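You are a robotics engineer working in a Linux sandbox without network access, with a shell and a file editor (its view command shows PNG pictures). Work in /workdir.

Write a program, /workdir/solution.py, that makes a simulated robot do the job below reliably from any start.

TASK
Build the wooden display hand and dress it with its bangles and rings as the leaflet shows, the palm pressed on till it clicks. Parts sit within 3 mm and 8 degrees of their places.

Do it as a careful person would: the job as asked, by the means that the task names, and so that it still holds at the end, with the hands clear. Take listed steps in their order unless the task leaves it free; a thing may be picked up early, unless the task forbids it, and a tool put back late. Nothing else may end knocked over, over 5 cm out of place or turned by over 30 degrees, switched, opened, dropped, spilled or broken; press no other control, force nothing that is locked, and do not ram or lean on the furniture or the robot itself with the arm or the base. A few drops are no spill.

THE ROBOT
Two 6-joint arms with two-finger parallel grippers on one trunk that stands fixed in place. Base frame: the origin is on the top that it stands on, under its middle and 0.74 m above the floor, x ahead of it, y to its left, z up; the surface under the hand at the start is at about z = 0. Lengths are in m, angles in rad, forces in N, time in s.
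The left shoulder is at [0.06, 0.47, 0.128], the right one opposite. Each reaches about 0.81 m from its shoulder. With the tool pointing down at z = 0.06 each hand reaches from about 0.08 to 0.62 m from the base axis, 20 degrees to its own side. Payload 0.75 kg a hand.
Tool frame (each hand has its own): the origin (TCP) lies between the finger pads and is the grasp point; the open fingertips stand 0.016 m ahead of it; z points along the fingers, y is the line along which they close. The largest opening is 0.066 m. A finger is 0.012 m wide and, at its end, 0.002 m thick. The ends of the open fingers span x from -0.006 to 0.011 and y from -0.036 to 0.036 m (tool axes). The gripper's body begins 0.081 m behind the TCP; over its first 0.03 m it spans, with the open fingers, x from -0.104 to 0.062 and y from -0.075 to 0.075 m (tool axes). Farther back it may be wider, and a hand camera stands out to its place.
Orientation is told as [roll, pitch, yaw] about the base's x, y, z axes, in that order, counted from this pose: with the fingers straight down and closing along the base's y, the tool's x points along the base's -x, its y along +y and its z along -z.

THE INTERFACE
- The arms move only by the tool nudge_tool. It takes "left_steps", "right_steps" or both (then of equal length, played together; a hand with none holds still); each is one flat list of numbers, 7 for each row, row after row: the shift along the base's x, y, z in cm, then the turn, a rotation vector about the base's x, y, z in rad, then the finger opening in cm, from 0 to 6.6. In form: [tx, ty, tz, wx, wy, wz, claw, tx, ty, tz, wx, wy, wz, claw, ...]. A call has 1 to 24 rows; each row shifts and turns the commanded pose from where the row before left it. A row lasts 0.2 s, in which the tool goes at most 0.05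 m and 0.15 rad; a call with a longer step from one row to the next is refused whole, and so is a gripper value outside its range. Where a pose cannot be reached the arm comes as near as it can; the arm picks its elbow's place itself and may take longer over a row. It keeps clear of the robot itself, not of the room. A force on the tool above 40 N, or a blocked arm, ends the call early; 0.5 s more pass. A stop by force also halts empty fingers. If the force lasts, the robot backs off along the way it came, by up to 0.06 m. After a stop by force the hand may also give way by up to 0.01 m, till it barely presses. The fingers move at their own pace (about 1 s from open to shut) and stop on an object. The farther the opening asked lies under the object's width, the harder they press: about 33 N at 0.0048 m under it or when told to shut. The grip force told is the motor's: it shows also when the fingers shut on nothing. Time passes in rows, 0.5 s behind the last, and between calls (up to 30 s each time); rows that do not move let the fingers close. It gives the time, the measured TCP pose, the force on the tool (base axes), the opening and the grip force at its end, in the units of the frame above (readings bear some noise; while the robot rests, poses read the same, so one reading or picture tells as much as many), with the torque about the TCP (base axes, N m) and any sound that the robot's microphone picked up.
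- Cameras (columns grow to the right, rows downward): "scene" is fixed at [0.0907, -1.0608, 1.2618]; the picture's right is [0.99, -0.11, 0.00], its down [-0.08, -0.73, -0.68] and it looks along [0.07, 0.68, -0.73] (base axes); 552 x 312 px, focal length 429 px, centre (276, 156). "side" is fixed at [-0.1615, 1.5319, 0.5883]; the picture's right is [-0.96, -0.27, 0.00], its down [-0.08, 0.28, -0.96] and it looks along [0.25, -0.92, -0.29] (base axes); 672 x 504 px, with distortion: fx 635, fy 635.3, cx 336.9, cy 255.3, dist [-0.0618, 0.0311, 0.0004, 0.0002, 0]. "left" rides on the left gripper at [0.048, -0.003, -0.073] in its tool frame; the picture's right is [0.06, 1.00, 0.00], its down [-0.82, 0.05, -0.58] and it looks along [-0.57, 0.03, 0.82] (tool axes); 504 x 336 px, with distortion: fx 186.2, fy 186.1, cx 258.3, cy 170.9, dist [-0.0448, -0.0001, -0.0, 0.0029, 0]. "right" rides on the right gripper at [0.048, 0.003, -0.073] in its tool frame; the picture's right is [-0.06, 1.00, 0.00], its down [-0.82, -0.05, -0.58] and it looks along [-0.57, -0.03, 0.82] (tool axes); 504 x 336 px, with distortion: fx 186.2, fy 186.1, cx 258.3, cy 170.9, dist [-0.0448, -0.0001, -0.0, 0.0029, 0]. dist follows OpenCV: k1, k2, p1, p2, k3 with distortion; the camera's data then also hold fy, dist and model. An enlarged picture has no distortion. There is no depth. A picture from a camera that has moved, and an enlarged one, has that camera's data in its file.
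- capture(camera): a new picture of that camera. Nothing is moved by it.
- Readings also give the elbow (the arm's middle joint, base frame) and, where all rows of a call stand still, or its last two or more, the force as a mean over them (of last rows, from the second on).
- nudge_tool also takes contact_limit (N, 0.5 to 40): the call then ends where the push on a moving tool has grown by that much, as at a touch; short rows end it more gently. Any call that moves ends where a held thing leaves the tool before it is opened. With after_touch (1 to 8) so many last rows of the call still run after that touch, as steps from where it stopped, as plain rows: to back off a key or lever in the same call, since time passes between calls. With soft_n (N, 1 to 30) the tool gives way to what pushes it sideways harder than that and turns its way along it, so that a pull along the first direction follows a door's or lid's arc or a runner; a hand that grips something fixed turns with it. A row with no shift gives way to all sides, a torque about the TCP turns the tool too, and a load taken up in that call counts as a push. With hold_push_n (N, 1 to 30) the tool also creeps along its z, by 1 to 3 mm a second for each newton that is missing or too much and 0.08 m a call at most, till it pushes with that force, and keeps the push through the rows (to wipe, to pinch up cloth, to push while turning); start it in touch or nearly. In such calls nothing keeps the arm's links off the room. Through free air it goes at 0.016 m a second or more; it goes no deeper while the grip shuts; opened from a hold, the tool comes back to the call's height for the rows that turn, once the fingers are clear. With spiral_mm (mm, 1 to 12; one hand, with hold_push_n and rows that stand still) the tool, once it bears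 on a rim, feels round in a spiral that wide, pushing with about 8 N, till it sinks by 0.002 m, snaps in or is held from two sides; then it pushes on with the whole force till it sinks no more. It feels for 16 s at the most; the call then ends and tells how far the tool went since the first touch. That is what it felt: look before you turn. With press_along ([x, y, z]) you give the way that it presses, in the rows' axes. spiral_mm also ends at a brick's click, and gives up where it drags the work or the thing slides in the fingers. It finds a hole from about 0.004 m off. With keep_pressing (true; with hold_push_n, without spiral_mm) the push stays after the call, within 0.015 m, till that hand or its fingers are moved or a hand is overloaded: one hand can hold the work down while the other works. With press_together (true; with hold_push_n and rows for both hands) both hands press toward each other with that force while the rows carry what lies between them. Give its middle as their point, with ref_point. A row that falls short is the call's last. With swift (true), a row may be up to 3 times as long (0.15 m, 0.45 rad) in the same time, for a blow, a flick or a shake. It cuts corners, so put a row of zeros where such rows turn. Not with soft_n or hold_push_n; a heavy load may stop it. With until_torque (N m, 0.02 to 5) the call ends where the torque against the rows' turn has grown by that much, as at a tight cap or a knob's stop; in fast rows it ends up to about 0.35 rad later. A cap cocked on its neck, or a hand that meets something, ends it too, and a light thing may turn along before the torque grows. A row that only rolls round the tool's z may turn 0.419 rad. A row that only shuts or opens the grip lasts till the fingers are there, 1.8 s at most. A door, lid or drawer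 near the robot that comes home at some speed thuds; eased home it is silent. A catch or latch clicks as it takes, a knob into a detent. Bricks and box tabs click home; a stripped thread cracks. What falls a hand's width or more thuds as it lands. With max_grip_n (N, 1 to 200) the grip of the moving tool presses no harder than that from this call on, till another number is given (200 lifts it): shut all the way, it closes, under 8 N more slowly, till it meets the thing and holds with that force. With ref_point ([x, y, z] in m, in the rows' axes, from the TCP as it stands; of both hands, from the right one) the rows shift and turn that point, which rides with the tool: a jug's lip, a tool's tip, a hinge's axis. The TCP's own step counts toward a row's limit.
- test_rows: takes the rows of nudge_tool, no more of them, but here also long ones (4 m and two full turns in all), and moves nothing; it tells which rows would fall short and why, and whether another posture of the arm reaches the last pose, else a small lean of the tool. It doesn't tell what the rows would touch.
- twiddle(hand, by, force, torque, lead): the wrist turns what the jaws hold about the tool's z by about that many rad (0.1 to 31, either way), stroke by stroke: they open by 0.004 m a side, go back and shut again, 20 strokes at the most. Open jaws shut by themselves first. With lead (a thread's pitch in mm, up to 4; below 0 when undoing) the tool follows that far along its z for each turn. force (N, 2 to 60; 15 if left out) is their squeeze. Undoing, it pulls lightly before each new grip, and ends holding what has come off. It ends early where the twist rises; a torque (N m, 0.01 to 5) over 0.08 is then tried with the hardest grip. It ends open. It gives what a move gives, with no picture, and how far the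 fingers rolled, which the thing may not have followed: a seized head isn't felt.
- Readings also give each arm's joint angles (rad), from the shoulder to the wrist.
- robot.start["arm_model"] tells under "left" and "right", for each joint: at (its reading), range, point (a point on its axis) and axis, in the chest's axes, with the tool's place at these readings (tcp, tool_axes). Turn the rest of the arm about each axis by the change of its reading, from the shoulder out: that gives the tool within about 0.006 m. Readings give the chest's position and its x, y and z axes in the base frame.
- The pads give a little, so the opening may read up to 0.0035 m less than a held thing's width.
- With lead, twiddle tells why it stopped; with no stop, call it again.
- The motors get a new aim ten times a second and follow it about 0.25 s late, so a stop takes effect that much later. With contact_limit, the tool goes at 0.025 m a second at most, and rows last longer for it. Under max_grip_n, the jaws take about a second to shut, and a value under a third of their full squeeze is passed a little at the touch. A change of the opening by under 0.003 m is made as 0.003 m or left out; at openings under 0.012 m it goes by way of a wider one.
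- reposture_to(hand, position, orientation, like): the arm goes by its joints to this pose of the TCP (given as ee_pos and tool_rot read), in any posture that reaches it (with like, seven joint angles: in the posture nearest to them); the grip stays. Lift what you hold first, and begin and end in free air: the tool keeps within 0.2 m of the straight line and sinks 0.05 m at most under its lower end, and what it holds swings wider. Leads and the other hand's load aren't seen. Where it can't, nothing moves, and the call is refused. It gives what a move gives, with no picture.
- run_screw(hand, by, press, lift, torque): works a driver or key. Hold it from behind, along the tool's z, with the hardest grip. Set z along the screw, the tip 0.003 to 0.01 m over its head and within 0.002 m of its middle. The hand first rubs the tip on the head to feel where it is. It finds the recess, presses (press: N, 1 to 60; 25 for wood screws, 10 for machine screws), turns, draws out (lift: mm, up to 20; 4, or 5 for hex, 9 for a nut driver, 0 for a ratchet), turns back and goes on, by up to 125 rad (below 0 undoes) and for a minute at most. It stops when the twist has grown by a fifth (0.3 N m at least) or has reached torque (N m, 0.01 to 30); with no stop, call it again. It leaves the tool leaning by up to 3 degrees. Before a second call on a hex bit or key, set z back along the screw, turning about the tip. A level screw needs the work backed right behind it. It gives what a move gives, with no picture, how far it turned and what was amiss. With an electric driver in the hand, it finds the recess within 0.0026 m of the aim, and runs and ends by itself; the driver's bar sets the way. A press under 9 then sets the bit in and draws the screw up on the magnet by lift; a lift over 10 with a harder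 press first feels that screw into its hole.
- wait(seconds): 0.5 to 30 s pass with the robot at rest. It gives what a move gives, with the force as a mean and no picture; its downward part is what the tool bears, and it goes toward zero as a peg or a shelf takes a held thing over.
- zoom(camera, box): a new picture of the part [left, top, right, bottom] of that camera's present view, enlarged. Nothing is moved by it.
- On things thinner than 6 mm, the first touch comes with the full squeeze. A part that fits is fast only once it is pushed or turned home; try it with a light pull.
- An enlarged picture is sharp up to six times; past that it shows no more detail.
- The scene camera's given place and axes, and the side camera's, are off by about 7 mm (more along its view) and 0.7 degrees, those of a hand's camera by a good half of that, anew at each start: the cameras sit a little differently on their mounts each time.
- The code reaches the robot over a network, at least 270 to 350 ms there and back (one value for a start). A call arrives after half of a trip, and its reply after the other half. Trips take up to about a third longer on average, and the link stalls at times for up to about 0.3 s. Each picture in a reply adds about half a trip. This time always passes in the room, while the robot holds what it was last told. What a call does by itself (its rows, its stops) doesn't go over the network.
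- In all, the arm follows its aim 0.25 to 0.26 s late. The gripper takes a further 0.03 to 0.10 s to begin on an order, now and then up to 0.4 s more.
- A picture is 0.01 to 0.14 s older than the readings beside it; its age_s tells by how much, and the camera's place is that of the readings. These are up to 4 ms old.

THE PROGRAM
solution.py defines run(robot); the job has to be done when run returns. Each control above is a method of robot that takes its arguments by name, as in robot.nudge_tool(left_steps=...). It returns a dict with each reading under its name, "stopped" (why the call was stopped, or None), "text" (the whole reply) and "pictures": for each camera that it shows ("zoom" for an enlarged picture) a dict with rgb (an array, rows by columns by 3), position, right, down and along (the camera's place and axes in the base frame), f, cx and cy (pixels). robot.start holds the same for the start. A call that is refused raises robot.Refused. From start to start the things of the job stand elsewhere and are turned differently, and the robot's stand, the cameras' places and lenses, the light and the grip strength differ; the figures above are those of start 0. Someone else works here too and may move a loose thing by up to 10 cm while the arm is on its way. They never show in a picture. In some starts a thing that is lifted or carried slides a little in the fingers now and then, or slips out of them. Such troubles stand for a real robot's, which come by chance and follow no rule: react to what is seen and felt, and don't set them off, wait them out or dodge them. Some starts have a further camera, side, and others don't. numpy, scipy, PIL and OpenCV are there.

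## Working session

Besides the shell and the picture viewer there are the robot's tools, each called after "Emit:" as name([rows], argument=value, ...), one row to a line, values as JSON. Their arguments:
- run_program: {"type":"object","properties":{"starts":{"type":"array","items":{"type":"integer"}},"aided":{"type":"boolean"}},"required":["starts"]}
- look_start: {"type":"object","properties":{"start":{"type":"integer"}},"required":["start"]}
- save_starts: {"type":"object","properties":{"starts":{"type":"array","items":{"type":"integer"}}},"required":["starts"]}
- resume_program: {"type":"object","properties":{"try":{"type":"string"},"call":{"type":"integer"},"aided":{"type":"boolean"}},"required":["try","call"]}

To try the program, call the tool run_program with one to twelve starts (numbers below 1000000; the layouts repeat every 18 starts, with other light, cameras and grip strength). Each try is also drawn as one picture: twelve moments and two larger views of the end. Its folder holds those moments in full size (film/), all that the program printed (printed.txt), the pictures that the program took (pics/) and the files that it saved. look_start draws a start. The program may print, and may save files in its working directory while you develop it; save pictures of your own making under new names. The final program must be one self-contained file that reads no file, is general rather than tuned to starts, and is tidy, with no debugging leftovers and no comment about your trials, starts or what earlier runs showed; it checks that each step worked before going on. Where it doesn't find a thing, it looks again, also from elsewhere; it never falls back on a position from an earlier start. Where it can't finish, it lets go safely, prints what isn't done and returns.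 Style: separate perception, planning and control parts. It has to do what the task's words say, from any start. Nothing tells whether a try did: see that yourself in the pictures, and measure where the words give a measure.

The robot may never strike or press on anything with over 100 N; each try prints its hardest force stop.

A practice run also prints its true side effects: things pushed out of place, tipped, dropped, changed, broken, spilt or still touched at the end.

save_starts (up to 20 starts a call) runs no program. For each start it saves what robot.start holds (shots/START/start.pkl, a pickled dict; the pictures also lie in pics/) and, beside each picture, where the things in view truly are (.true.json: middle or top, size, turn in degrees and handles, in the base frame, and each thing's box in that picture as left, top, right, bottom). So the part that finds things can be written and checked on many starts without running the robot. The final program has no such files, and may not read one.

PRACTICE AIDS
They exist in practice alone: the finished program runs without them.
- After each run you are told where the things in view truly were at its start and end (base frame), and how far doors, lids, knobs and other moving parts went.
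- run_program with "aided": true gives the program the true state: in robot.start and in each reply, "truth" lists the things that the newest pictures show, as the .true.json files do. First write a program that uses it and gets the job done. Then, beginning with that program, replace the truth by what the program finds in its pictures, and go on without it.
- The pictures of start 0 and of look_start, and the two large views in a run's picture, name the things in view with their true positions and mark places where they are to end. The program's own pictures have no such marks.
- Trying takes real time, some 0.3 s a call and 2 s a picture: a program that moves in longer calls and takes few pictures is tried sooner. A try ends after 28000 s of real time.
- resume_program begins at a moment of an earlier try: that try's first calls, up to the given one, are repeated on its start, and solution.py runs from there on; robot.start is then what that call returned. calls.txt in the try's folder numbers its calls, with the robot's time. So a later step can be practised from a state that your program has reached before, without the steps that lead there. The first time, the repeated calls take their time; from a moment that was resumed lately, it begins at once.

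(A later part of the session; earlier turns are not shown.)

```bash
cd /workdir && cmp solution.py bak/solution052.py && echo same && wc -c src/*.py && cat src/00*.py && cat src/80_work.py
```

```text
same
  2715 src/10_geometry.py
  3248 src/20_kinematics.py
  8091 src/30_shapes.py
  2645 src/35_kit.py
 11066 src/40_pictures.py
  4211 src/45_table.py
  7797 src/50_belief.py
  5731 src/55_eyes.py
 12524 src/57_finder.py
  8980 src/60_room.py
 15107 src/65_plans.py
 12167 src/70_arm.py
  7909 src/75_scout.py
  9961 src/80_work.py
  7893 src/90_job.py
120045 totalcat: 'src/00*.py': No such file or directory
```

```bash
cd /workdir && cat src/90_job.py && cat src/65_plans.py
```

```text
# ======================================================================================
# Control: the job
# ======================================================================================

COVERED = ("wrist", *BANGLES, "silver ring")
REVIEW_AFTER = ("little", "blue ring")


class Job:
    """The leaflet's steps in their order, each one checked and, if need be, done again."""

    def __init__(self, robot):
        self.arms = {}
        for side in ("left", "right"):
            self.arms[side] = Arm(robot, side, self.arms)
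        self.troubles = (Trouble, robot.Refused)
        self.belief = Belief(self.arms)
        self.hands, self.eyes = Hands(self.arms, self.belief), Eyes(robot, self.arms, self.belief)
        self.scout = Scout(self.hands, self.eyes)
        self.work = Work(self.scout)
        self.done, self.pushes, self.clicked = [], dict.fromkeys(SEATS, 0), False
        for side in self.arms:
            self.eyes.find_jaws(Picture(robot.start["pictures"][side], side + " camera"), side)

    def run(self):
        for side in self.arms:
            self.hands.shift(side, UP * 0.05, 0.03)
            self.hands.park(side)
        self.scout.survey()
        self.stand_foot()
        for name in SEATS:
            self.mount(name)
            if name in REVIEW_AFTER:
                self.review()
        if not self.clicked:
            print("The palm sits down on the wrist after several presses, but its click was not heard.")

    def stand_foot(self):
        """Slide and turn the foot to where the arms reach all of the seats."""
        planner, plan = FootPlanner(self.belief), None
        self.scout.make_sure_of("foot")
        for _ in range(6):
            rating, goal = plan = plan or planner.place()
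            if planner.rehearse(levelled(self.belief.pose("foot"))) >= rating or not (stroke := planner.stroke(goal)):
                return
            try:
                self.work.slide(*stroke)
            except self.troubles as trouble:
                print(f"Moving the foot: {trouble}.")
                plan = None
            self.hands.withdraw(stroke[0])
            self.scout.settle_doubts()
            self.scout.make_sure_of("foot")

    def home(self, name):
        """Whether a part is down on its seat. Each push that it has had makes up for a little doubt."""
        (_, _, height), lean = seat_offset(self.belief, name)
        pushes = self.pushes[name]
        if self.belief.parents[name] != SEATS[name].bearer:
            return False
        if name == "palm":
            return height < 5 * MM and (self.clicked or pushes > 3)
        return height < ((0.8 if name in DIGITS else 1.6) + 0.7 * pushes) * MM and lean < (5 + 2 * pushes) * DEG

    def mount(self, name):
        unsure, tries_held = False, 0
        for _ in range(12):
            try:
                if unsure:
                    self.recover(name)
                if self.home(name):
                    break
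                tries_held = tries_held + 1 if self.belief.root(name) else 0
                if tries_held == 2:
                    self.work.lay_down(self.belief.root(name), name)
                else:
                    self.advance(name)
                    unsure = False
            except self.troubles as trouble:
                print(f"Fitting the {name}: {trouble}.")
                unsure = True
        else:
            raise Trouble(f"the {name} could not be fitted")
        self.done.append(name)

    def advance(self, name):
        """Do what a part needs next, and see that it is then on its bearer."""
        belief, work, watchers = self.belief, self.work, []
        clicks = sum(arm.clicks for arm in self.arms.values())
        try:
            if belief.parents[name] == SEATS[name].bearer and name in PRESS_POINTS:
                work.press(name, PRESS_POINTS[name], 33 if name == "palm" else 12)
            else:
                side = belief.root(name) or self.fetch(name)
                work.fit(side, name)
                watchers.append(other_side(side))
        finally:
            self.clicked |= name == "palm" and sum(arm.clicks for arm in self.arms.values()) > clicks
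        if not self.scout.on_bearer(name, watchers):
            raise Trouble(f"it does not show on the {SEATS[name].bearer}")
        self.pushes[name] += 1

    def fetch(self, name):
        """Take a part so that it can be seated, and return the side. If need be, it is first laid elsewhere."""
        work, planner = self.work, self.work.planner
        if name == "palm" and not planner.fetching(name)[1]:
            self.stand_foot()
        for _ in range(3):
            direct = planner.fetching(name)[1]
            if not (choice := direct or planner.taking(name)):
                break
            side, grasp, hold = choice
            work.take(side, name, grasp, hold)
            if direct:
                return side
            work.lay_down(side, name)
            self.recover(name)
        raise Trouble(f"no hand can take the {name} and seat it")

    def recover(self, name):
        """Bring the hands clear and find out where a part has got to."""
        belief, scout = self.belief, self.scout
        dropped = side = belief.root(name)
        if side:
            self.arms[side].grip(0)
            if self.arms[side].holds():
                if not self.work.entered(name):
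                    self.hands.shift(side, UP * 0.03, 0.005, free=False)
                belief.loosen(name, spread(2, 3), TIP)
                return
            belief.hang(name, None, spread(0, 0))
            self.arms[side].grip(0.03)
        for side in self.arms:
            self.hands.withdraw(side)
        scout.settle_doubts()
        last = belief.middle(name)
        if self.work.aside(name) < 0.03 and scout.on_bearer(name):
            return
        if dropped:
            belief.put(name, *self.work.origins[name], spread(1, 1))
        for stand in belief.bearers(name)[:1]:
            scout.make_sure_of(stand)
        if not scout.still_there(name):
            scout.find_fallen(name, last)

    def review(self):
        """Look over what is built so far, and fit again what has come out of place. Covered parts cannot have."""
        for side in self.arms:
            self.hands.park(side)
        doubtful, across = [name for name in self.done if name not in COVERED], self.belief.pose("palm")[:3, 0]
        for side in self.scout.views(self.belief.middle("palm"),
                                     lambda way: 4 * abs(way[2] - 0.35) + 2 * abs(way @ across), 3, 0.09):
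            doubtful = [name for name in doubtful
                        if not (self.scout.finder.on_bearer(side, name, SEATS[name]) and self.home(name))]
            if not doubtful:
                return
        for name in doubtful:
            if not (self.scout.on_bearer(name) and self.home(name)):
                print(f"The {name} is no longer in its place.")
                self.done.remove(name)
                self.recover(name)
                self.mount(name)

    def leave(self):
        """Lay down what is still held and bring the hands clear."""
        for side in sorted(self.arms, key=lambda side: not self.belief.resting_on(side)):
            try:
                for name in self.belief.resting_on(side):
                    self.work.lay_down(side, name)
                self.hands.withdraw(side)
                self.hands.park(side)
            except self.troubles as trouble:
                print(f"Clearing the {side} hand: {trouble}.")


def run(robot):
    job = Job(robot)
    try:
        job.run()
    except job.troubles as trouble:
        print(f"Stopping: {trouble}.")
    job.leave()
    left = [name for name in SEATS if name not in job.done]
    print("Not done: " + ", ".join(left) + "." if left else "The display hand is built and dressed.")
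# ======================================================================================
# Planning: grasps, seats and the place of the foot
# ======================================================================================

STAND_OFF = pose((0, 0, -0.055))
TURNS = [pose((0, 0, 0), rz(a)) for a in np.arange(0, 360, 15) * DEG]
PLACES = np.array([(x, y, 0) for x in np.arange(0.16, 0.45, 0.04) for y in np.arange(-0.44, 0.45, 0.04)])


def in_metres(T):
    return pose(T[:3, 3] * MM, T[:3, :3])


class Grasp:
    """The tool's pose in a part's frame, with the opening before (mm), the part's width (mm) and the squeeze (N)."""

    def __init__(self, point, axes, beyond, opening, width, squeeze, merit, back=STAND_OFF):
        self.pose = pose(np.array(point) * MM, axes) @ pose(UP * beyond * MM - TIP)
        self.opening, self.width, self.squeeze, self.merit = opening * MM, width * MM, squeeze, merit
        self.back = back


def grasps(name):
    """The ways to hold a part; a round part may be turned freely in each."""
    def tilted(tilts, best):
        return [(tool_axes(0, t * DEG), abs(np.sin(t * DEG)), -abs(t - best) / 60) for t in tilts]

    if name == "foot":
        return [Grasp((0, 0, z), rz(a) @ axes, 11, 30, 5, 200, 2 * merit - z / 100, pose(-UP * (150 - z) * MM))
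                for z in (48, 108) for a in (0, np.pi) for axes, _, merit in tilted((12, 25, 40), 25)]
    if name == "wrist":
        return [Grasp((0, 0, 42), axes, 6 * lean, 66, 56.5, 200, merit)
                for axes, lean, merit in tilted((-15, 0, 15, 30, 45, 60, 70), 20)]
    if name == "palm":
        neck, socket = apply(SOCKETS["thumb"], (-1, 0, -4)), SOCKETS["thumb"][:3, :3]
        return [Grasp(neck, socket @ rz(face * lean * DEG) @ rx(face * (90 + tilt) * DEG) @ rz(face * roll * DEG),
                      6.6, 29, 23.6, 200, -roll / 600 - abs(lean - 19) / 15 - abs(tilt - 10) / 30)
                for face, lean, tilt, roll in product((1, -1), (13, 19, 25), (0, 10, 20), (90, -90))]
    if name in BANGLES:
        return [Grasp((0, y, 5.5 + 3 * lean), axes, 0, 22, 4.8, 200, merit)
                for y in (32.1, -32.1) for axes, lean, merit in tilted((-15, 0, 15, 30, 45), 10)]
    if name in DIGITS:
        radius, length, _ = DIGITS[name]
        height = length * (0.65 if name == "little" else 0.55)  # On a finger the tips close between two knuckles.
        return [Grasp((0, 0, height), axes, 4.5, 2 * radius + 14, 1.92 * radius, 200, merit)
                for axes, _, merit in tilted((0, 15, 30, 45, 60, 75, 90, 110, 130), 30)]
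    return [Grasp((0, 0, 1.8 + 4 * lean), axes, 0, 33, 22.6, 18, merit)
            for axes, lean, merit in tilted((0, 10, 20, 30, 40, 50, 60), 20)]


class Seat:
    """A part's place on its bearer. Heights above it, in mm: where the two first meet, and where to let go."""

    def __init__(self, bearer, place, entry, release=0.0, nose=0.0, stand=None):
        self.bearer, self.stand, self.pose = bearer, stand or bearer, in_metres(place)
        self.entry, self.release, self.nose = entry * MM, release * MM, UP * nose * MM

    def lifted(self, height):
        return self.pose @ pose(UP * height)


SEATS = {"wrist": Seat("foot", pose(UP * FOOT_TOP), ROD_TOP - FOOT_TOP),
         **{name: Seat("wrist", pose(UP * BANGLE_TOP * i), WRIST_TOP - BANGLE_TOP * i, 58 - BANGLE_TOP * i)
            for i, name in enumerate(BANGLES)},
         "palm": Seat("foot", pose(UP * (FOOT_TOP + WRIST_TOP)), ROD_TOP - FOOT_TOP - WRIST_TOP, stand="wrist"),
         **{name: Seat("palm", SOCKETS[name], PEG, nose=-PEG) for name in DIGITS},
         **{name: Seat(finger, pose(UP * RING_TOP * i), DIGITS[finger][1] - RING_TOP * i, 6)
            for name, finger, i in RINGS}}
PRESS_POINTS = {"palm": np.array([-5, 0, 92]) * MM, **{name: UP * size[1] * MM for name, size in DIGITS.items()}}
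HOVER = 0.03
FINGER_GAP = 0.012
SPARES = (0.1, 0.03, 0.0)


def seat_offset(belief, name):
    """Where a part's leading end is in the frame of its seat, and by how much the part leans there."""
    seat = SEATS[name]
    T = inverse(seat.pose) @ belief.between(seat.bearer, name)
    return apply(T, seat.nose) - seat.nose, angle_between(T[:3, 2], UP)


def turns(name):
    return TURNS[:1] if name in ("palm", "foot") else TURNS


def ease(kin, poses, spare):
    """How well the joints follow a run of tool poses; minus infinity if they cannot."""
    joints = np.array([kin.solve(T) for T in poses])
    margin = min(kin.margin(q) for q in joints)
    if margin < spare or np.abs(np.diff(joints, axis=0)).max(initial=0) > 1:
        return -np.inf
    return 1.5 * np.sqrt(min(margin, 0.45) / 0.45) - np.abs(joints[0]) @ (0, 0, 0, 0.15, 0, 0.06)


def best_of(room, options, spare=0.04):
    """Of (merit, tool poses, choice), the rating and the choice that the arm manages best."""
    rated = [(merit + ease(room.kin, poses, spare), poses, choice) for merit, poses, choice in options]
    best = (-np.inf, None)
    for rating, poses, choice in sorted(rated, key=lambda option: -option[0]):
        if rating <= best[0]:
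            break
        clear = min(room.clearance(room.kin.solve(T), True) for T in poses)
        rating -= 1.5 * max(1 - clear / 0.025, 0)
        if clear > min(0.006, spare) and rating > best[0]:
            best = (rating, choice)
    return best


class Planner:
    """Chooses the hand, the grasp and the way onto the seat."""

    def __init__(self, belief):
        self.belief = belief
        self.failed = []

    def seat_poses(self, name, hold, bearer=None):
        """Tool poses over the seat, at the release and drawn back, for a tool pose in the part's frame."""
        seat = SEATS[name]
        bearer = self.belief.pose(seat.bearer) if bearer is None else bearer
        over, down = (bearer @ seat.lifted(height) @ hold for height in (seat.entry + HOVER, seat.release))
        return [over, down, down @ STAND_OFF]

    def seating(self, side, name, hold, width, spare):
        """Rating and turn of a held part on its seat. The jaws should keep well away from the other fingers."""
        room = Room(self.belief, side, width + 0.004, [name, "wrist"] if name in BANGLES else [name], True)
        neighbours = Room(self.belief, side, width, {*KIT} - {*DIGITS} | {name, SEATS[name].bearer}, True)
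        options = []
        for turn in turns(name):
            poses = self.seat_poses(name, turn @ hold)
            gap = neighbours.gaps(moved_balls(poses[1], neighbours.hand)).min()
            options.append((-3 * max(1 - gap / FINGER_GAP, 0) ** 2, poses, turn))
        return best_of(room, options, spare)

    def turning(self, side, name):
        """The turn on its seat for a part as it is now held, if there is one."""
        hold, width = self.belief.between(name, side), self.belief.arms[side].opening
        choices = (self.seating(side, name, hold, width, spare)[1] for spare in SPARES)
        return next((turn for turn in choices if turn is not None), None)

    def picking(self, side, name, grasp, spare):
        """Rating and tool pose, in the part's frame, for taking it from where it is."""
        options, part = [], self.belief.pose(name)
        for turn in turns(name):
            T = part @ turn @ grasp.pose
            misses = sum(norm(step_between(T, other) * (20, 20, 20, 1, 1, 1)) < 0.3 for other in self.failed)
            if T[2, 2] < 0:
                poses = [T @ STAND_OFF, T, shifted(T, UP * 0.05)]
                options.append((grasp.merit - 0.3 * misses, poses, turn @ grasp.pose))
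        return best_of(Room(self.belief, side, grasp.opening, [name], True), options, spare)

    def fetching(self, name):
        """Rating, and the side, grasp and tool pose in the part's frame that serve best for taking and seating."""
        best, choice = -np.inf, None
        for spare in SPARES:
            for side in self.belief.arms:
                for grasp in sorted(grasps(name), key=lambda grasp: -grasp.merit):
                    rating, hold = self.picking(side, name, grasp, spare) if grasp.merit + 3 > best else (-np.inf, None)
                    if rating + 1.5 > best:
                        rating += self.seating(side, name, grasp.pose, grasp.width, spare)[0]
                        if rating > best:
                            best, choice = rating, (side, grasp, hold)
            if choice:
                break
        return best, choice

    def taking(self, name):
        """The side, grasp and tool pose in the part's frame that serve best for taking alone."""
        options = [(*self.picking(side, name, grasp, 0.0), side, grasp)
                   for side in self.belief.arms for grasp in grasps(name)]
        _, hold, side, grasp = max(options, key=lambda option: option[0])
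        return None if hold is None else (side, grasp, hold)

    def release(self, side, name):
        """The widest opening, up to 3 cm more, at which the jaws keep clear of all that is around the held part."""
        joints = self.belief.true_joints(side)
        openings = np.minimum(self.belief.arms[side].opening + np.arange(8, 33, 4) * MM, OPEN)
        clear = [Room(self.belief, side, opening, [name]).clearance(joints, True) for opening in openings]
        return openings[np.minimum.accumulate(clear) >= min(clear[0] - 1e-4, 0.022)][-1]

    def pressing(self, name, point):
        """Side and tool pose, in the part's frame, that set the shut fingertips on a point of it."""
        choices = []
        for side in self.belief.arms:
            options = []
            for tilt in (0, 12, 24, 36):
                for turn in TURNS:
                    hold = pose(point, turn[:3, :3] @ tool_axes(0, tilt * DEG)) @ pose(-TIP)
                    poses = [self.belief.pose(name) @ shifted(hold, UP * h) for h in (0.04, 0.004)]
                    options.append((-tilt / 60, poses, (side, hold)))
            choices.append(best_of(Room(self.belief, side, 0.0, [name], True), options))
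        return max(choices, key=lambda choice: choice[0])[1]

    def laying(self, side, name):
        """A tool pose that lays the held part on a free spot of the table, if it can be so that it is easy to fit."""
        room, hold = Room(self.belief, side, None, [name], True), self.belief.between(name, side)
        spots = PLACES[room.distances(PLACES) > KIT[name].shape.radius + 0.04]
        spots = spots[np.argsort(np.abs(norm(spots - room.kin.shoulder) - 0.4) + 0.3 * np.abs(spots[:, 1]))[:40:5]]
        rests, options = list(resting_poses(name)), []
        for some in rests[::-1] if name in DIGITS else [rests[0] + rests[1]] if name == "palm" else rests:
            for place in [] if options else [centred(name, rest, spot) for spot in spots for rest in some[::2]]:
                poses = [T for T in (place @ turn @ hold for turn in turns(name)) if T[2, 2] < -0.2]
                rating, best = best_of(room, [(0, [shifted(T, UP * 0.05), T, T @ STAND_OFF], T) for T in poses])
                if best is not None:
                    options.append((rating, best, place))
        options.sort(key=lambda option: -option[0])
        rated = [(rating + 2 * max(Planner(self.belief.supposing(name, place)).fetching(name)[0], -3), T)
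                 for rating, T, place in options[:36:2]]
        return max(rated, key=lambda pair: pair[0], default=(0, None))[1]


class FootPlanner:
    """Chooses where the foot should stand for the arms to reach all seats, and the strokes that slide it there."""

    def __init__(self, belief):
        self.belief = belief

    @staticmethod
    def way(start, goal, n=8):
        step = step_between(start, goal)
        return [stepped(start, step * share) for share in np.linspace(0, 1, n + 1)]

    def holds(self, name):
        """Arm, tool pose in the part's frame and rating of the best few ways to take a part."""
        planner = Planner(self.belief)
        holds = [(arm.kin, grasp.pose, planner.picking(side, name, grasp, 0.1)[0])
                 for side, arm in self.belief.arms.items() for grasp in grasps(name)]
        return sorted(holds, key=lambda hold: -hold[2])

    def rehearse(self, foot):
        """Rating of the hardest steps if the foot stands like this."""
        belief, ratings = self.belief.supposing("foot", foot), []
        for name, seat in SEATS.items():
            if belief.parents[name] != seat.bearer and name in ("wrist", "palm", "thumb", "gold ring", "blue ring"):
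                ratings.append(max(Planner(belief).fetching(name)[0], -3))
            belief.locals[name], belief.parents[name] = seat.pose, seat.bearer
        return min(ratings) / 2 + np.mean(ratings) - 8 * max(0.21 - foot[0, 3], 0)

    def place(self):
        """Rating and pose of the place where the foot serves best, of those that it can be slid to."""
        start, planner = levelled(self.belief.pose("foot")), Planner(self.belief)
        room = Room(self.belief, "left", None, ["foot", *self.belief.resting_on("foot")], True)
        palm_holds = [hold for hold in self.holds("palm")[:14:2] if np.isfinite(hold[2])]
        options = []
        for spot in [start[:3, 3], *PLACES[np.abs(PLACES[:, 1]) < 0.16]]:
            gaps = room.distances(np.linspace(start[:3, 3], spot, 20) + UP * 0.004) - 0.066
            if gaps.min() < min(gaps[0], 0.026) - 0.002:
                continue
            reach = 5 * max(spot[0] - 0.28, 0) + 6 * max(0.21 - spot[0], 0) + 5 * max(abs(spot[1] - 0.03) - 0.04, 0)
            for turn in TURNS:
                goal = pose(spot, turn[:3, :3] @ start[:3, :3])
                effort = step_between(start, goal)
                effort = 1.5 * norm(effort[:3]) + 0.08 * norm(effort[3:]) + 0.3
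                palm = max([rating + ease(kin, planner.seat_poses("palm", hold, goal), 0.1)
                            for kin, hold, rating in palm_holds], default=-np.inf)
                options.append((palm - reach - effort - 10 * max(0.04 - gaps[-1], 0), effort, goal))
        tried = [(self.rehearse(start), start)]
        for _, effort, goal in sorted(options, key=lambda option: -option[0]):
            if len(tried) < 8 and all(norm(step_between(goal, T) * (8, 8, 0, 0, 0, 1)) > 0.45 for _, T in tried[1:]):
                tried.append((self.rehearse(goal) - effort, goal))
        return max(tried, key=lambda pair: pair[0])

    def stroke(self, goal):
        """Side, grasp and the foot's poses for the stroke that gets it farthest toward its place."""
        way = self.way(levelled(self.belief.pose("foot")), goal)
        choices = []
        for side in self.belief.arms:
            options = []
            for grasp in grasps("foot"):
                for n in range(2, len(way) + 1):
                    poses = [T @ grasp.pose for T in way[:n]]
                    options.append((grasp.merit + 0.3 * n, [poses[0] @ grasp.back, *poses, poses[-1] @ grasp.back],
                                    (side, grasp, way[0], way[n - 1])))
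            choices.append(best_of(Room(self.belief, side, 0.03, ["foot"], True), options, 0.08))
        return max(choices, key=lambda choice: choice[0])[1]
```

```bash
cd /workdir && cat src/80_work.py && cat build.sh && cat ends.py && head -40 src/10_geometry.py
```

```text
# ======================================================================================
# Control: the steps of the work
# ======================================================================================

PAYLOAD = 7.0
SWAY = 0.012


class Work:
    """Takes parts and seats them, one hand working and the other one watching."""

    def __init__(self, scout):
        self.scout, self.hands, self.eyes = scout, scout.hands, scout.eyes
        self.arms, self.belief = scout.arms, scout.belief
        self.planner, self.origins = Planner(self.belief), {}

    def grasp(self, side, name, grasp, hold):
        belief, arm = self.belief, self.arms[side]

        def at(back):
            return belief.pose(name) @ hold @ pose(-UP * back)

        def look(margin, drift):
            belief.loosen([*belief.bearers(name), name][0], spread((drift, drift, 0.1), (0, 0, drift / 3)))
            if not self.eyes.look(side, name, margin):
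                raise Trouble(f"the {name} is not where it was")

        arm.claw = max(grasp.opening, 0.045)
        self.planner.failed.append(at(0))
        self.hands.reach(side, [at(0) @ grasp.back, at(0)])
        self.scout.glance(side)
        look(0.02, 3)
        arm.claw = grasp.opening
        self.hands.line(side, at(0) @ grasp.back @ pose(UP * 0.031))
        look(0.012, 0.5)
        axis = belief.pose(side)[:3, 2]
        self.hands.settle(side, at(0) @ grasp.back @ pose(UP * 0.039), TIP, axis, 0.8 * MM, 3 * MM)
        self.hands.line(side, at(0), 0.004, free=False)
        self.hands.settle(side, at(0), TIP, axis, MM, 1.5 * MM if name == "palm" else MM, 4)
        arm.grip(0, max_grip_n=grasp.squeeze)
        if not -0.004 < arm.opening - grasp.width < 0.002:
            arm.grip(grasp.opening)
            raise Trouble(f"the jaws did not close on the {name}")
        self.planner.failed.pop()

    def let_go(self, side, name, back=STAND_OFF):
        self.arms[side].grip(self.planner.release(side, name))
        self.hands.line(side, self.belief.pose(side) @ back, 0.008)

    def slide(self, side, grasp, start, goal):
        """Walk the foot by its rod. It is too heavy to lift, and it turns only while it slides to and fro."""
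        belief, arm = self.belief, self.arms[side]
        self.hands.park(other_side(side))
        self.grasp(side, "foot", grasp, grasp.pose)
        hold, step = inverse(start) @ belief.pose(side), step_between(start, goal)
        paces, done, force = int(max(norm(step[:3]) / 0.02, norm(step[3:]) / 0.2)) + 1, 0, 4.0
        try:
            for beat in range(2 * paces + 2):
                keeping_up = arm.opening < grasp.width + 0.002
                done += keeping_up
                sway = pose((0, SWAY * (-1) ** beat * (done <= paces), 0))
                force = self.hands.drag(side, stepped(start, step * min(done / paces, 1)) @ sway @ hold, PAYLOAD, force)
                if done > paces or arm.opening < grasp.width - 0.001:
                    break
        finally:
            arm.bear(np.zeros(3))
            belief.put("foot", None, levelled(belief.pose(side) @ inverse(hold)), spread((6, 6, 0.3), (0.2, 0.2, 5)))
            arm.friction.doubt_aim(spread(2, 0.5))
            self.let_go(side, "foot", grasp.back)

    def take(self, side, name, grasp, hold):
        self.grasp(side, name, grasp, hold)
        self.origins[name] = self.belief.parents[name], self.belief.locals[name]
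        self.belief.hang(name, side, spread(1.2, 2.5), TIP)
        if self.entered(name):
            return
        self.hands.shift(side, UP * 0.024, 0.004, rest=0, free=False)
        self.hands.shift(side, UP * 0.035)
        self.feel(side, name)
        self.eyes.look(side, name)

    def feel(self, side, name):
        if not self.arms[side].holds():
            raise Trouble(f"the {name} has slipped out of the jaws")

    def lay_down(self, side, name):
        """Lay a held part on a free spot of the table."""
        if self.entered(name):
            rise = SEATS[name].entry + HOVER - self.height(name)
            self.hands.shift(side, self.seat_axis(name) * rise, 0.004, free=False)
        goal = self.planner.laying(side, name)
        if goal is None:
            raise Trouble(f"there is no room to lay the {name} down")
        self.hands.reach(side, [shifted(goal, UP * 0.05), goal])
        self.hands.line(side, goal, 0.004, free=False)
        self.belief.hang(name, None, spread((4, 4, 2), 4))
        self.let_go(side, name)

    def seat_axis(self, name):
        return (self.belief.pose(SEATS[name].bearer) @ SEATS[name].pose)[:3, 2]

    def height(self, name):
        return seat_offset(self.belief, name)[0][2]

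    def aside(self, name):
        return norm(seat_offset(self.belief, name)[0][:2])

    def entered(self, name):
        play = 0.01 if name in BANGLES else 0.005
        return -0.005 < self.height(name) < SEATS[name].entry - 0.0025 and self.aside(name) < play

    def sight(self, side, name):
        """Look at a held part and its bearer with both cameras; if need be, allow for a slip of either."""
        belief, seat = self.belief, SEATS[name]
        self.feel(side, name)
        belief.loosen(name, spread(0.5, 0.7), TIP)
        for slip in (2, 5, 0):
            mouth = apply(belief.pose(seat.bearer) @ seat.lifted(seat.entry), seat.nose)
            points = np.vstack([apply(belief.pose(name), KIT[name].skin), mouth, mouth - UP * 0.02])
            pictures = [self.eyes.picture(camera, points, 0.015) for camera in (other_side(side), side)]
            part = stand = False
            for picture in pictures:
                stand |= self.eyes.follow_stand(picture, seat.stand)
                part |= self.eyes.confirm(picture, name)
            self.eyes.accept(name, self.eyes.fit(pictures[0], name), 0.7)
            if part and (stand or self.entered(name)):
                return
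            if part:
                belief.loosen("foot", spread((slip, slip, 0.2), (0.1, 0.1, slip)))
            else:
                belief.loosen(name, spread(slip, 1.5 * slip), TIP)
        raise Trouble(f"the {seat.bearer if part else name} could not be made out")

    def fit(self, side, name):
        """Carry a held part to its bearer, thread it on, lower it and let go."""
        belief, seat, hands = self.belief, SEATS[name], self.hands
        if self.entered(name):
            turn = pose((0, 0, 0), rz(heading((inverse(seat.pose) @ belief.between(seat.bearer, name))[:3, 0])))
        else:
            turn = self.planner.turning(side, name)
        if turn is None:
            raise Trouble(f"the {name} cannot be seated as it is held")

        def at(height):
            return belief.pose(seat.bearer) @ seat.lifted(height) @ turn @ belief.between(name, side)

        mouth = belief.pose(seat.bearer) @ seat.lifted(seat.entry) @ pose(seat.nose)
        poses = [at(seat.entry + HOVER), at(seat.release), at(seat.release) @ STAND_OFF]
        if not self.entered(name):
            hands.reach(side, poses)
        watches = self.scout.watches(side, mouth[:3, 3], mouth[:3, 2], poses)
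        next(watches)
        belief.loosen(name, spread(1.5, 2), TIP)
        self.sight(side, name)
        self.thread(side, name, at, mouth[:3, :3], watches)
        self.lower(side, name, at)
        belief.hang(name, seat.bearer, spread(1.5, 2))
        self.let_go(side, name)

    def thread(self, side, name, at, axes, watches):
        """Dip the part's leading end onto its bearer until the cameras show it on. Two misses call for a new view."""
        seat, hands = SEATS[name], self.hands
        for attempt in range(8):
            if self.entered(name):
                return
            hands.line(side, at(seat.entry + 0.007), 0.003 if attempt else 0.006, free=not attempt)
            if attempt and attempt % 2 == 0:
                next(watches)
            self.sight(side, name)
            nose = apply(self.belief.between(side, name), seat.nose)
            hands.dip(side, at(seat.entry), nose, axes[:, 2], 0.004, 0.0055)
            self.sight(side, name)
            if not self.entered(name) and self.aside(name) < 0.0023:
                hands.wiggle(side, axes)
                self.sight(side, name)
        if not self.entered(name):
            raise Trouble(f"the {name} did not go on")

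    def lower(self, side, name, at):
        release, stalls = SEATS[name].release, 0
        while (height := self.height(name)) > release + 0.001 and stalls < 2:
            goal = at(height - 0.025 if height > release + 0.03 else release - 0.002)
            self.hands.line(side, goal, 0.0035, free=False)
            self.sight(side, name)
            stalls += self.height(name) > height - 0.0015

    def press(self, name, point, force):
        """Push on a point of a part with the shut fingertips, until it clicks or with this force."""
        belief = self.belief
        if (choice := self.planner.pressing(name, point)) is None:
            raise Trouble(f"no hand can press on the {name}")
        side, hold = choice
        arm, axis = self.arms[side], belief.pose(name)[:3, 2]

        def at(height):
            return belief.pose(name) @ shifted(hold, UP * height)

        arm.claw = 0.04
        self.hands.reach(side, [at(0.04), at(0)])
        self.eyes.look(side, name)
        arm.grip(0, max_grip_n=200)
        self.hands.line(side, at(0.006), 0.006)
        self.hands.settle(side, at(0.005), TIP, axis, MM, 2.5 * MM)
        start, clicks = arm.aim, arm.clicks
        for depth in np.arange(0.012, 0.012 + force / 700, 0.005):
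            stopped = arm.send([shifted(start, -axis * d) for d in (depth - 0.0025, depth)])
            if arm.clicks > clicks or stopped or arm.force @ axis > force + 4:
                break
        arm.send([stepped(arm.aim, step_between(arm.aim, start) * share) for share in np.linspace(0.2, 1, 5)])
        self.hands.line(side, at(0.045), 0.008)
        arm.claw = OPEN


#!/bin/bash
cd /workdir; cat src/*.py $@ > solution.py; python3 -c "import ast;ast.parse(open('/workdir/solution.py').read())"
"""end views of runs: review pictures"""
import sys,glob,cv2,numpy as np
from mont import mont
ims=[]
for d in sorted(glob.glob(f'runs/{sys.argv[1]}_*')):
    fs=sorted((f for f in glob.glob(d+'/pics/*.png')),key=lambda f:int(f.split('/')[-1].split('_')[0]))
    calls=[l.split()[3] for l in open(d+'/calls.txt')]
    pc=[i for i,c in enumerate(calls) if c in('capture','zoom')]
    k=max([j for j in range(len(pc)-7) if pc[j+7]-pc[j]==7],default=len(pc)-8); off=len(fs)-len(pc)
    x=cv2.imread(fs[off+k])[...,::-1]
    im=x[:,84:420].copy(); cv2.putText(im,d.split('start')[1],(2,14),0,0.55,(255,255,0)); ims.append(im)
mont(ims,'tmp/m.png',4,1)
"""Builds the wooden display hand and dresses it with its bangles and rings, in the leaflet's order.

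Perception lays the parts' known shapes on the pictures of the two hand cameras and keeps one belief about the
parts' poses and the arms' errors. Planning picks the hand, the grasp, the path and the view. Control carries
each part to its seat with one hand while the other hand's camera watches, and checks it there.
"""

from copy import copy
from itertools import chain, product

import cv2
import numpy as np
from scipy.optimize import linear_sum_assignment
from scipy.spatial import ConvexHull
from scipy.spatial.distance import cdist
from scipy.spatial.transform import Rotation

# ======================================================================================
# Geometry
# ======================================================================================

MM = 1e-3
DEG = np.pi / 180
UP = np.array([0.0, 0.0, 1.0])


def unit(v):
    v = np.asarray(v, float)
    return v / np.maximum(np.linalg.norm(v, axis=-1, keepdims=True), 1e-12)


def norm(v):
    return np.linalg.norm(v, axis=-1)


def heading(v):
    return np.arctan2(v[1], v[0])


def angle_between(a, b):
```

```bash
cd /workdir && cat src/75_scout.py
```

```text
# ======================================================================================
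# Control: looking around
# ======================================================================================


def sameness(way, used):
    """The cost of looking from nearly the same direction again."""
    return sum(3 * max(way @ other, 0) ** 4 for other in used)


class Scout:
    """Brings the hands' cameras to where they see what has to be known."""

    def __init__(self, hands, eyes):
        self.hands, self.eyes, self.belief, self.arms = hands, eyes, eyes.belief, eyes.arms
        self.finder, self.doubted = Finder(self.belief, eyes), []

    def view(self, target, cost, distances, short=0.1, aside=15 * DEG):
        """Bring an empty hand's camera to see a point. Returns its side, or None if neither can."""
        belief = self.belief
        for side, arm in sorted(self.arms.items(), key=lambda item: norm(item[1].kin.shoulder - target)):
            mount = belief.locals[side + " camera"]
            joints = Room(belief, side, OPEN, alone=True).viewpoint(belief.true_joints(side), mount, target, cost,
                                                                    distances, short, aside)
            if joints is None or belief.resting_on(side):
                continue
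            goal, arm.claw = arm.kin.forward(joints), OPEN
            if not Room(belief, side).sees((goal @ mount)[:3, 3], target, short):
                self.hands.park(other_side(side))
            self.hands.reach(side, [goal])
            return side
        return None

    def views(self, target, cost, count, short):
        """Yields the side that sees a point, from a new direction each time."""
        used = []
        for _ in range(count):
            side = self.view(target, lambda way: cost(way) + sameness(way, used), (0.24, 0.3, 0.38), short)
            if side:
                used.append(self.way_to_camera(side, target))
                yield side

    def way_to_camera(self, side, point):
        return unit(self.belief.pose(side + " camera")[:3, 3] - point)

    def watches(self, side, point, axis, poses):
        """Each step brings the other hand's camera to a new side view of a point, across the working hand's own."""
        belief, mate, used = self.belief, other_side(side), []
        own = unit(np.cross(axis, np.cross(self.way_to_camera(side, point), axis)))

        def cost(way):
            return 2.5 * (way @ own) ** 2 + 2 * abs(way @ axis - 0.35) + sameness(way, used)

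        while True:
            room = Room(belief, mate, OPEN, reserved=[self.arms[side].kin.solve(T) for T in poses])
            start, mount = belief.true_joints(mate), belief.locals[mate + " camera"]
            for short in (0.035, 0.055, 0.1):
                if (joints := room.viewpoint(start, mount, point, cost, short=short)) is not None:
                    break
            else:
                raise Trouble("there is no free view of the work")
            self.arms[mate].claw = OPEN
            self.hands.go(mate, joints)
            used.append(self.way_to_camera(mate, point))
            yield

    def scan(self, side):
        """Look for the missing things. A small one counts as found only if another view shows it too."""
        small = [name for name in self.belief.missing if KIT[name].girth < 0.02]
        self.finder.scan(side, Room(self.belief, side))
        for name in small:
            if name in self.belief and not self.still_there(name):
                self.belief.missing.append(name)

    def search(self, around):
        """Look over the table, from a point outward, until no part is missing."""
        for rise, distances in ((0.92, (0.38, 0.44)), (0.75, (0.34, 0.4)), (0.98, (0.28, 0.34))):
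            while self.belief.lacks_parts() and (target := self.finder.next_target(around)) is not None:
                if side := self.view(target, lambda way: 4 * abs(way[2] - rise), distances, aside=9 * DEG):
                    self.scan(side)
            if not self.belief.lacks_parts():
                return
            self.finder.start_over()
            self.belief.unsettle()
        raise Trouble("not found: " + ", ".join(name for name in self.belief.missing if name not in SCENERY))

    def find_leaflet(self):
        for y in (0.22, 0.4, 0.0, -0.25):
            if "leaflet" in self.belief:
                return
            target = np.array([0.52, y, 0.1])
            if side := self.view(target, lambda way: 6 * norm(way - (-0.6, 0, 0.8)), (0.5, 0.56), 0.25):
                self.scan(side)

    def read_board(self):
        for front, rise in ((-1, 0.6), (1, 0.65), (-1, 0.8), (1, 0.45), (-1, 0.45)):
            best = self.belief.pose("board")[:3, :3] @ (0, front * np.sqrt(1 - rise ** 2), rise)
            side = self.view(self.belief.middle("board") + UP * 0.03, lambda way: 4 * norm(way - best), (0.32, 0.38))
            if side and self.finder.read_board(side):
                return side
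            if front > 0:
                self.find_anew("board")
        raise Trouble("the fingers and rings on the board could not be told apart")

    def survey(self):
        """Find everything. The thumb comes last, when the fingers that it resembles are known."""
        for side in self.arms:
            self.scan(side)
        self.find_leaflet()
        self.finder.start_over()
        self.search(np.array([0.25, 0, 0]))
        self.finder.sort_bangles()
        self.finder.miss("leaflet")
        self.find_leaflet()
        side = self.read_board()
        self.finder.miss("thumb")
        self.scan(side)
        self.search(self.belief.middle("board"))

    def find_anew(self, name):
        around = self.belief.middle(name) * (1, 1, 0)
        self.finder.miss(name)
        self.search(around)

    def find_fallen(self, name, last):
        """Look for a part near where it fell: on the board and on the foot, then on the table."""
        belief, finder = self.belief, self.finder
        finder.miss(name)
        for deck in DECKS:
            if KIT[name].girth < 0.02 and norm((belief.middle(deck) - last)[:2]) < 0.2:
                for side in self.views(belief.pose(deck)[:3, 3], lambda way: 8 * abs(way[2] - 0.85), 2, 0.13):
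                    if finder.on_deck(side, name, deck, Room(belief, side)) and self.still_there(name):
                        return
                    finder.miss(name)
        self.search(last * (1, 1, 0))

    def still_there(self, name):
        short = KIT[name].shape.radius + 0.02
        sides = self.views(self.belief.middle(name), lambda way: 3 * abs(way[2] - 0.7), 2, short)
        return any(self.finder.recognise(side, name) for side in sides)

    def make_sure_of(self, name):
        if not self.still_there(name):
            self.find_anew(name)

    def glance(self, side):
        """Before a hand goes down among the things, see that none of them has been moved."""
        gone = self.finder.check(self.eyes.picture(side), Room(self.belief, side))
        self.doubted = [name for name in gone if not self.finder.recognise(side, name)]
        if self.doubted:
            raise Trouble(f"the {self.doubted[0]} is not where it was")

    def settle_doubts(self):
        while self.doubted:
            self.make_sure_of(self.doubted.pop())

    def on_bearer(self, name, sides=()):
        """Whether a part is on its bearer, as those given cameras that see it from the side or else new views show."""
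        seat = SEATS[name]
        place = self.belief.pose(seat.bearer) @ seat.pose
        middle, axis = apply(place, KIT[name].shape.middle), place[:3, 2]
        sides = chain([side for side in sides if self.way_to_camera(side, middle) @ axis < 0.6],
                      self.views(middle, lambda way: 4 * abs(way @ axis - 0.35), 2, 0.065))
        return any(self.finder.on_bearer(side, name, seat) for side in sides)
```

```bash
cd /workdir && ./build.sh && cp solution.py bak/solution057.py && rm -rf bak/src057 && cp -r src bak/src057 && python3 -m pyflakes solution.py 2>&1 | head; grep -nE "open\(|pickle|truth|import os|np\.load|imread|imwrite" solution.py
```

```text
python3.13: No module named pyflakes
```

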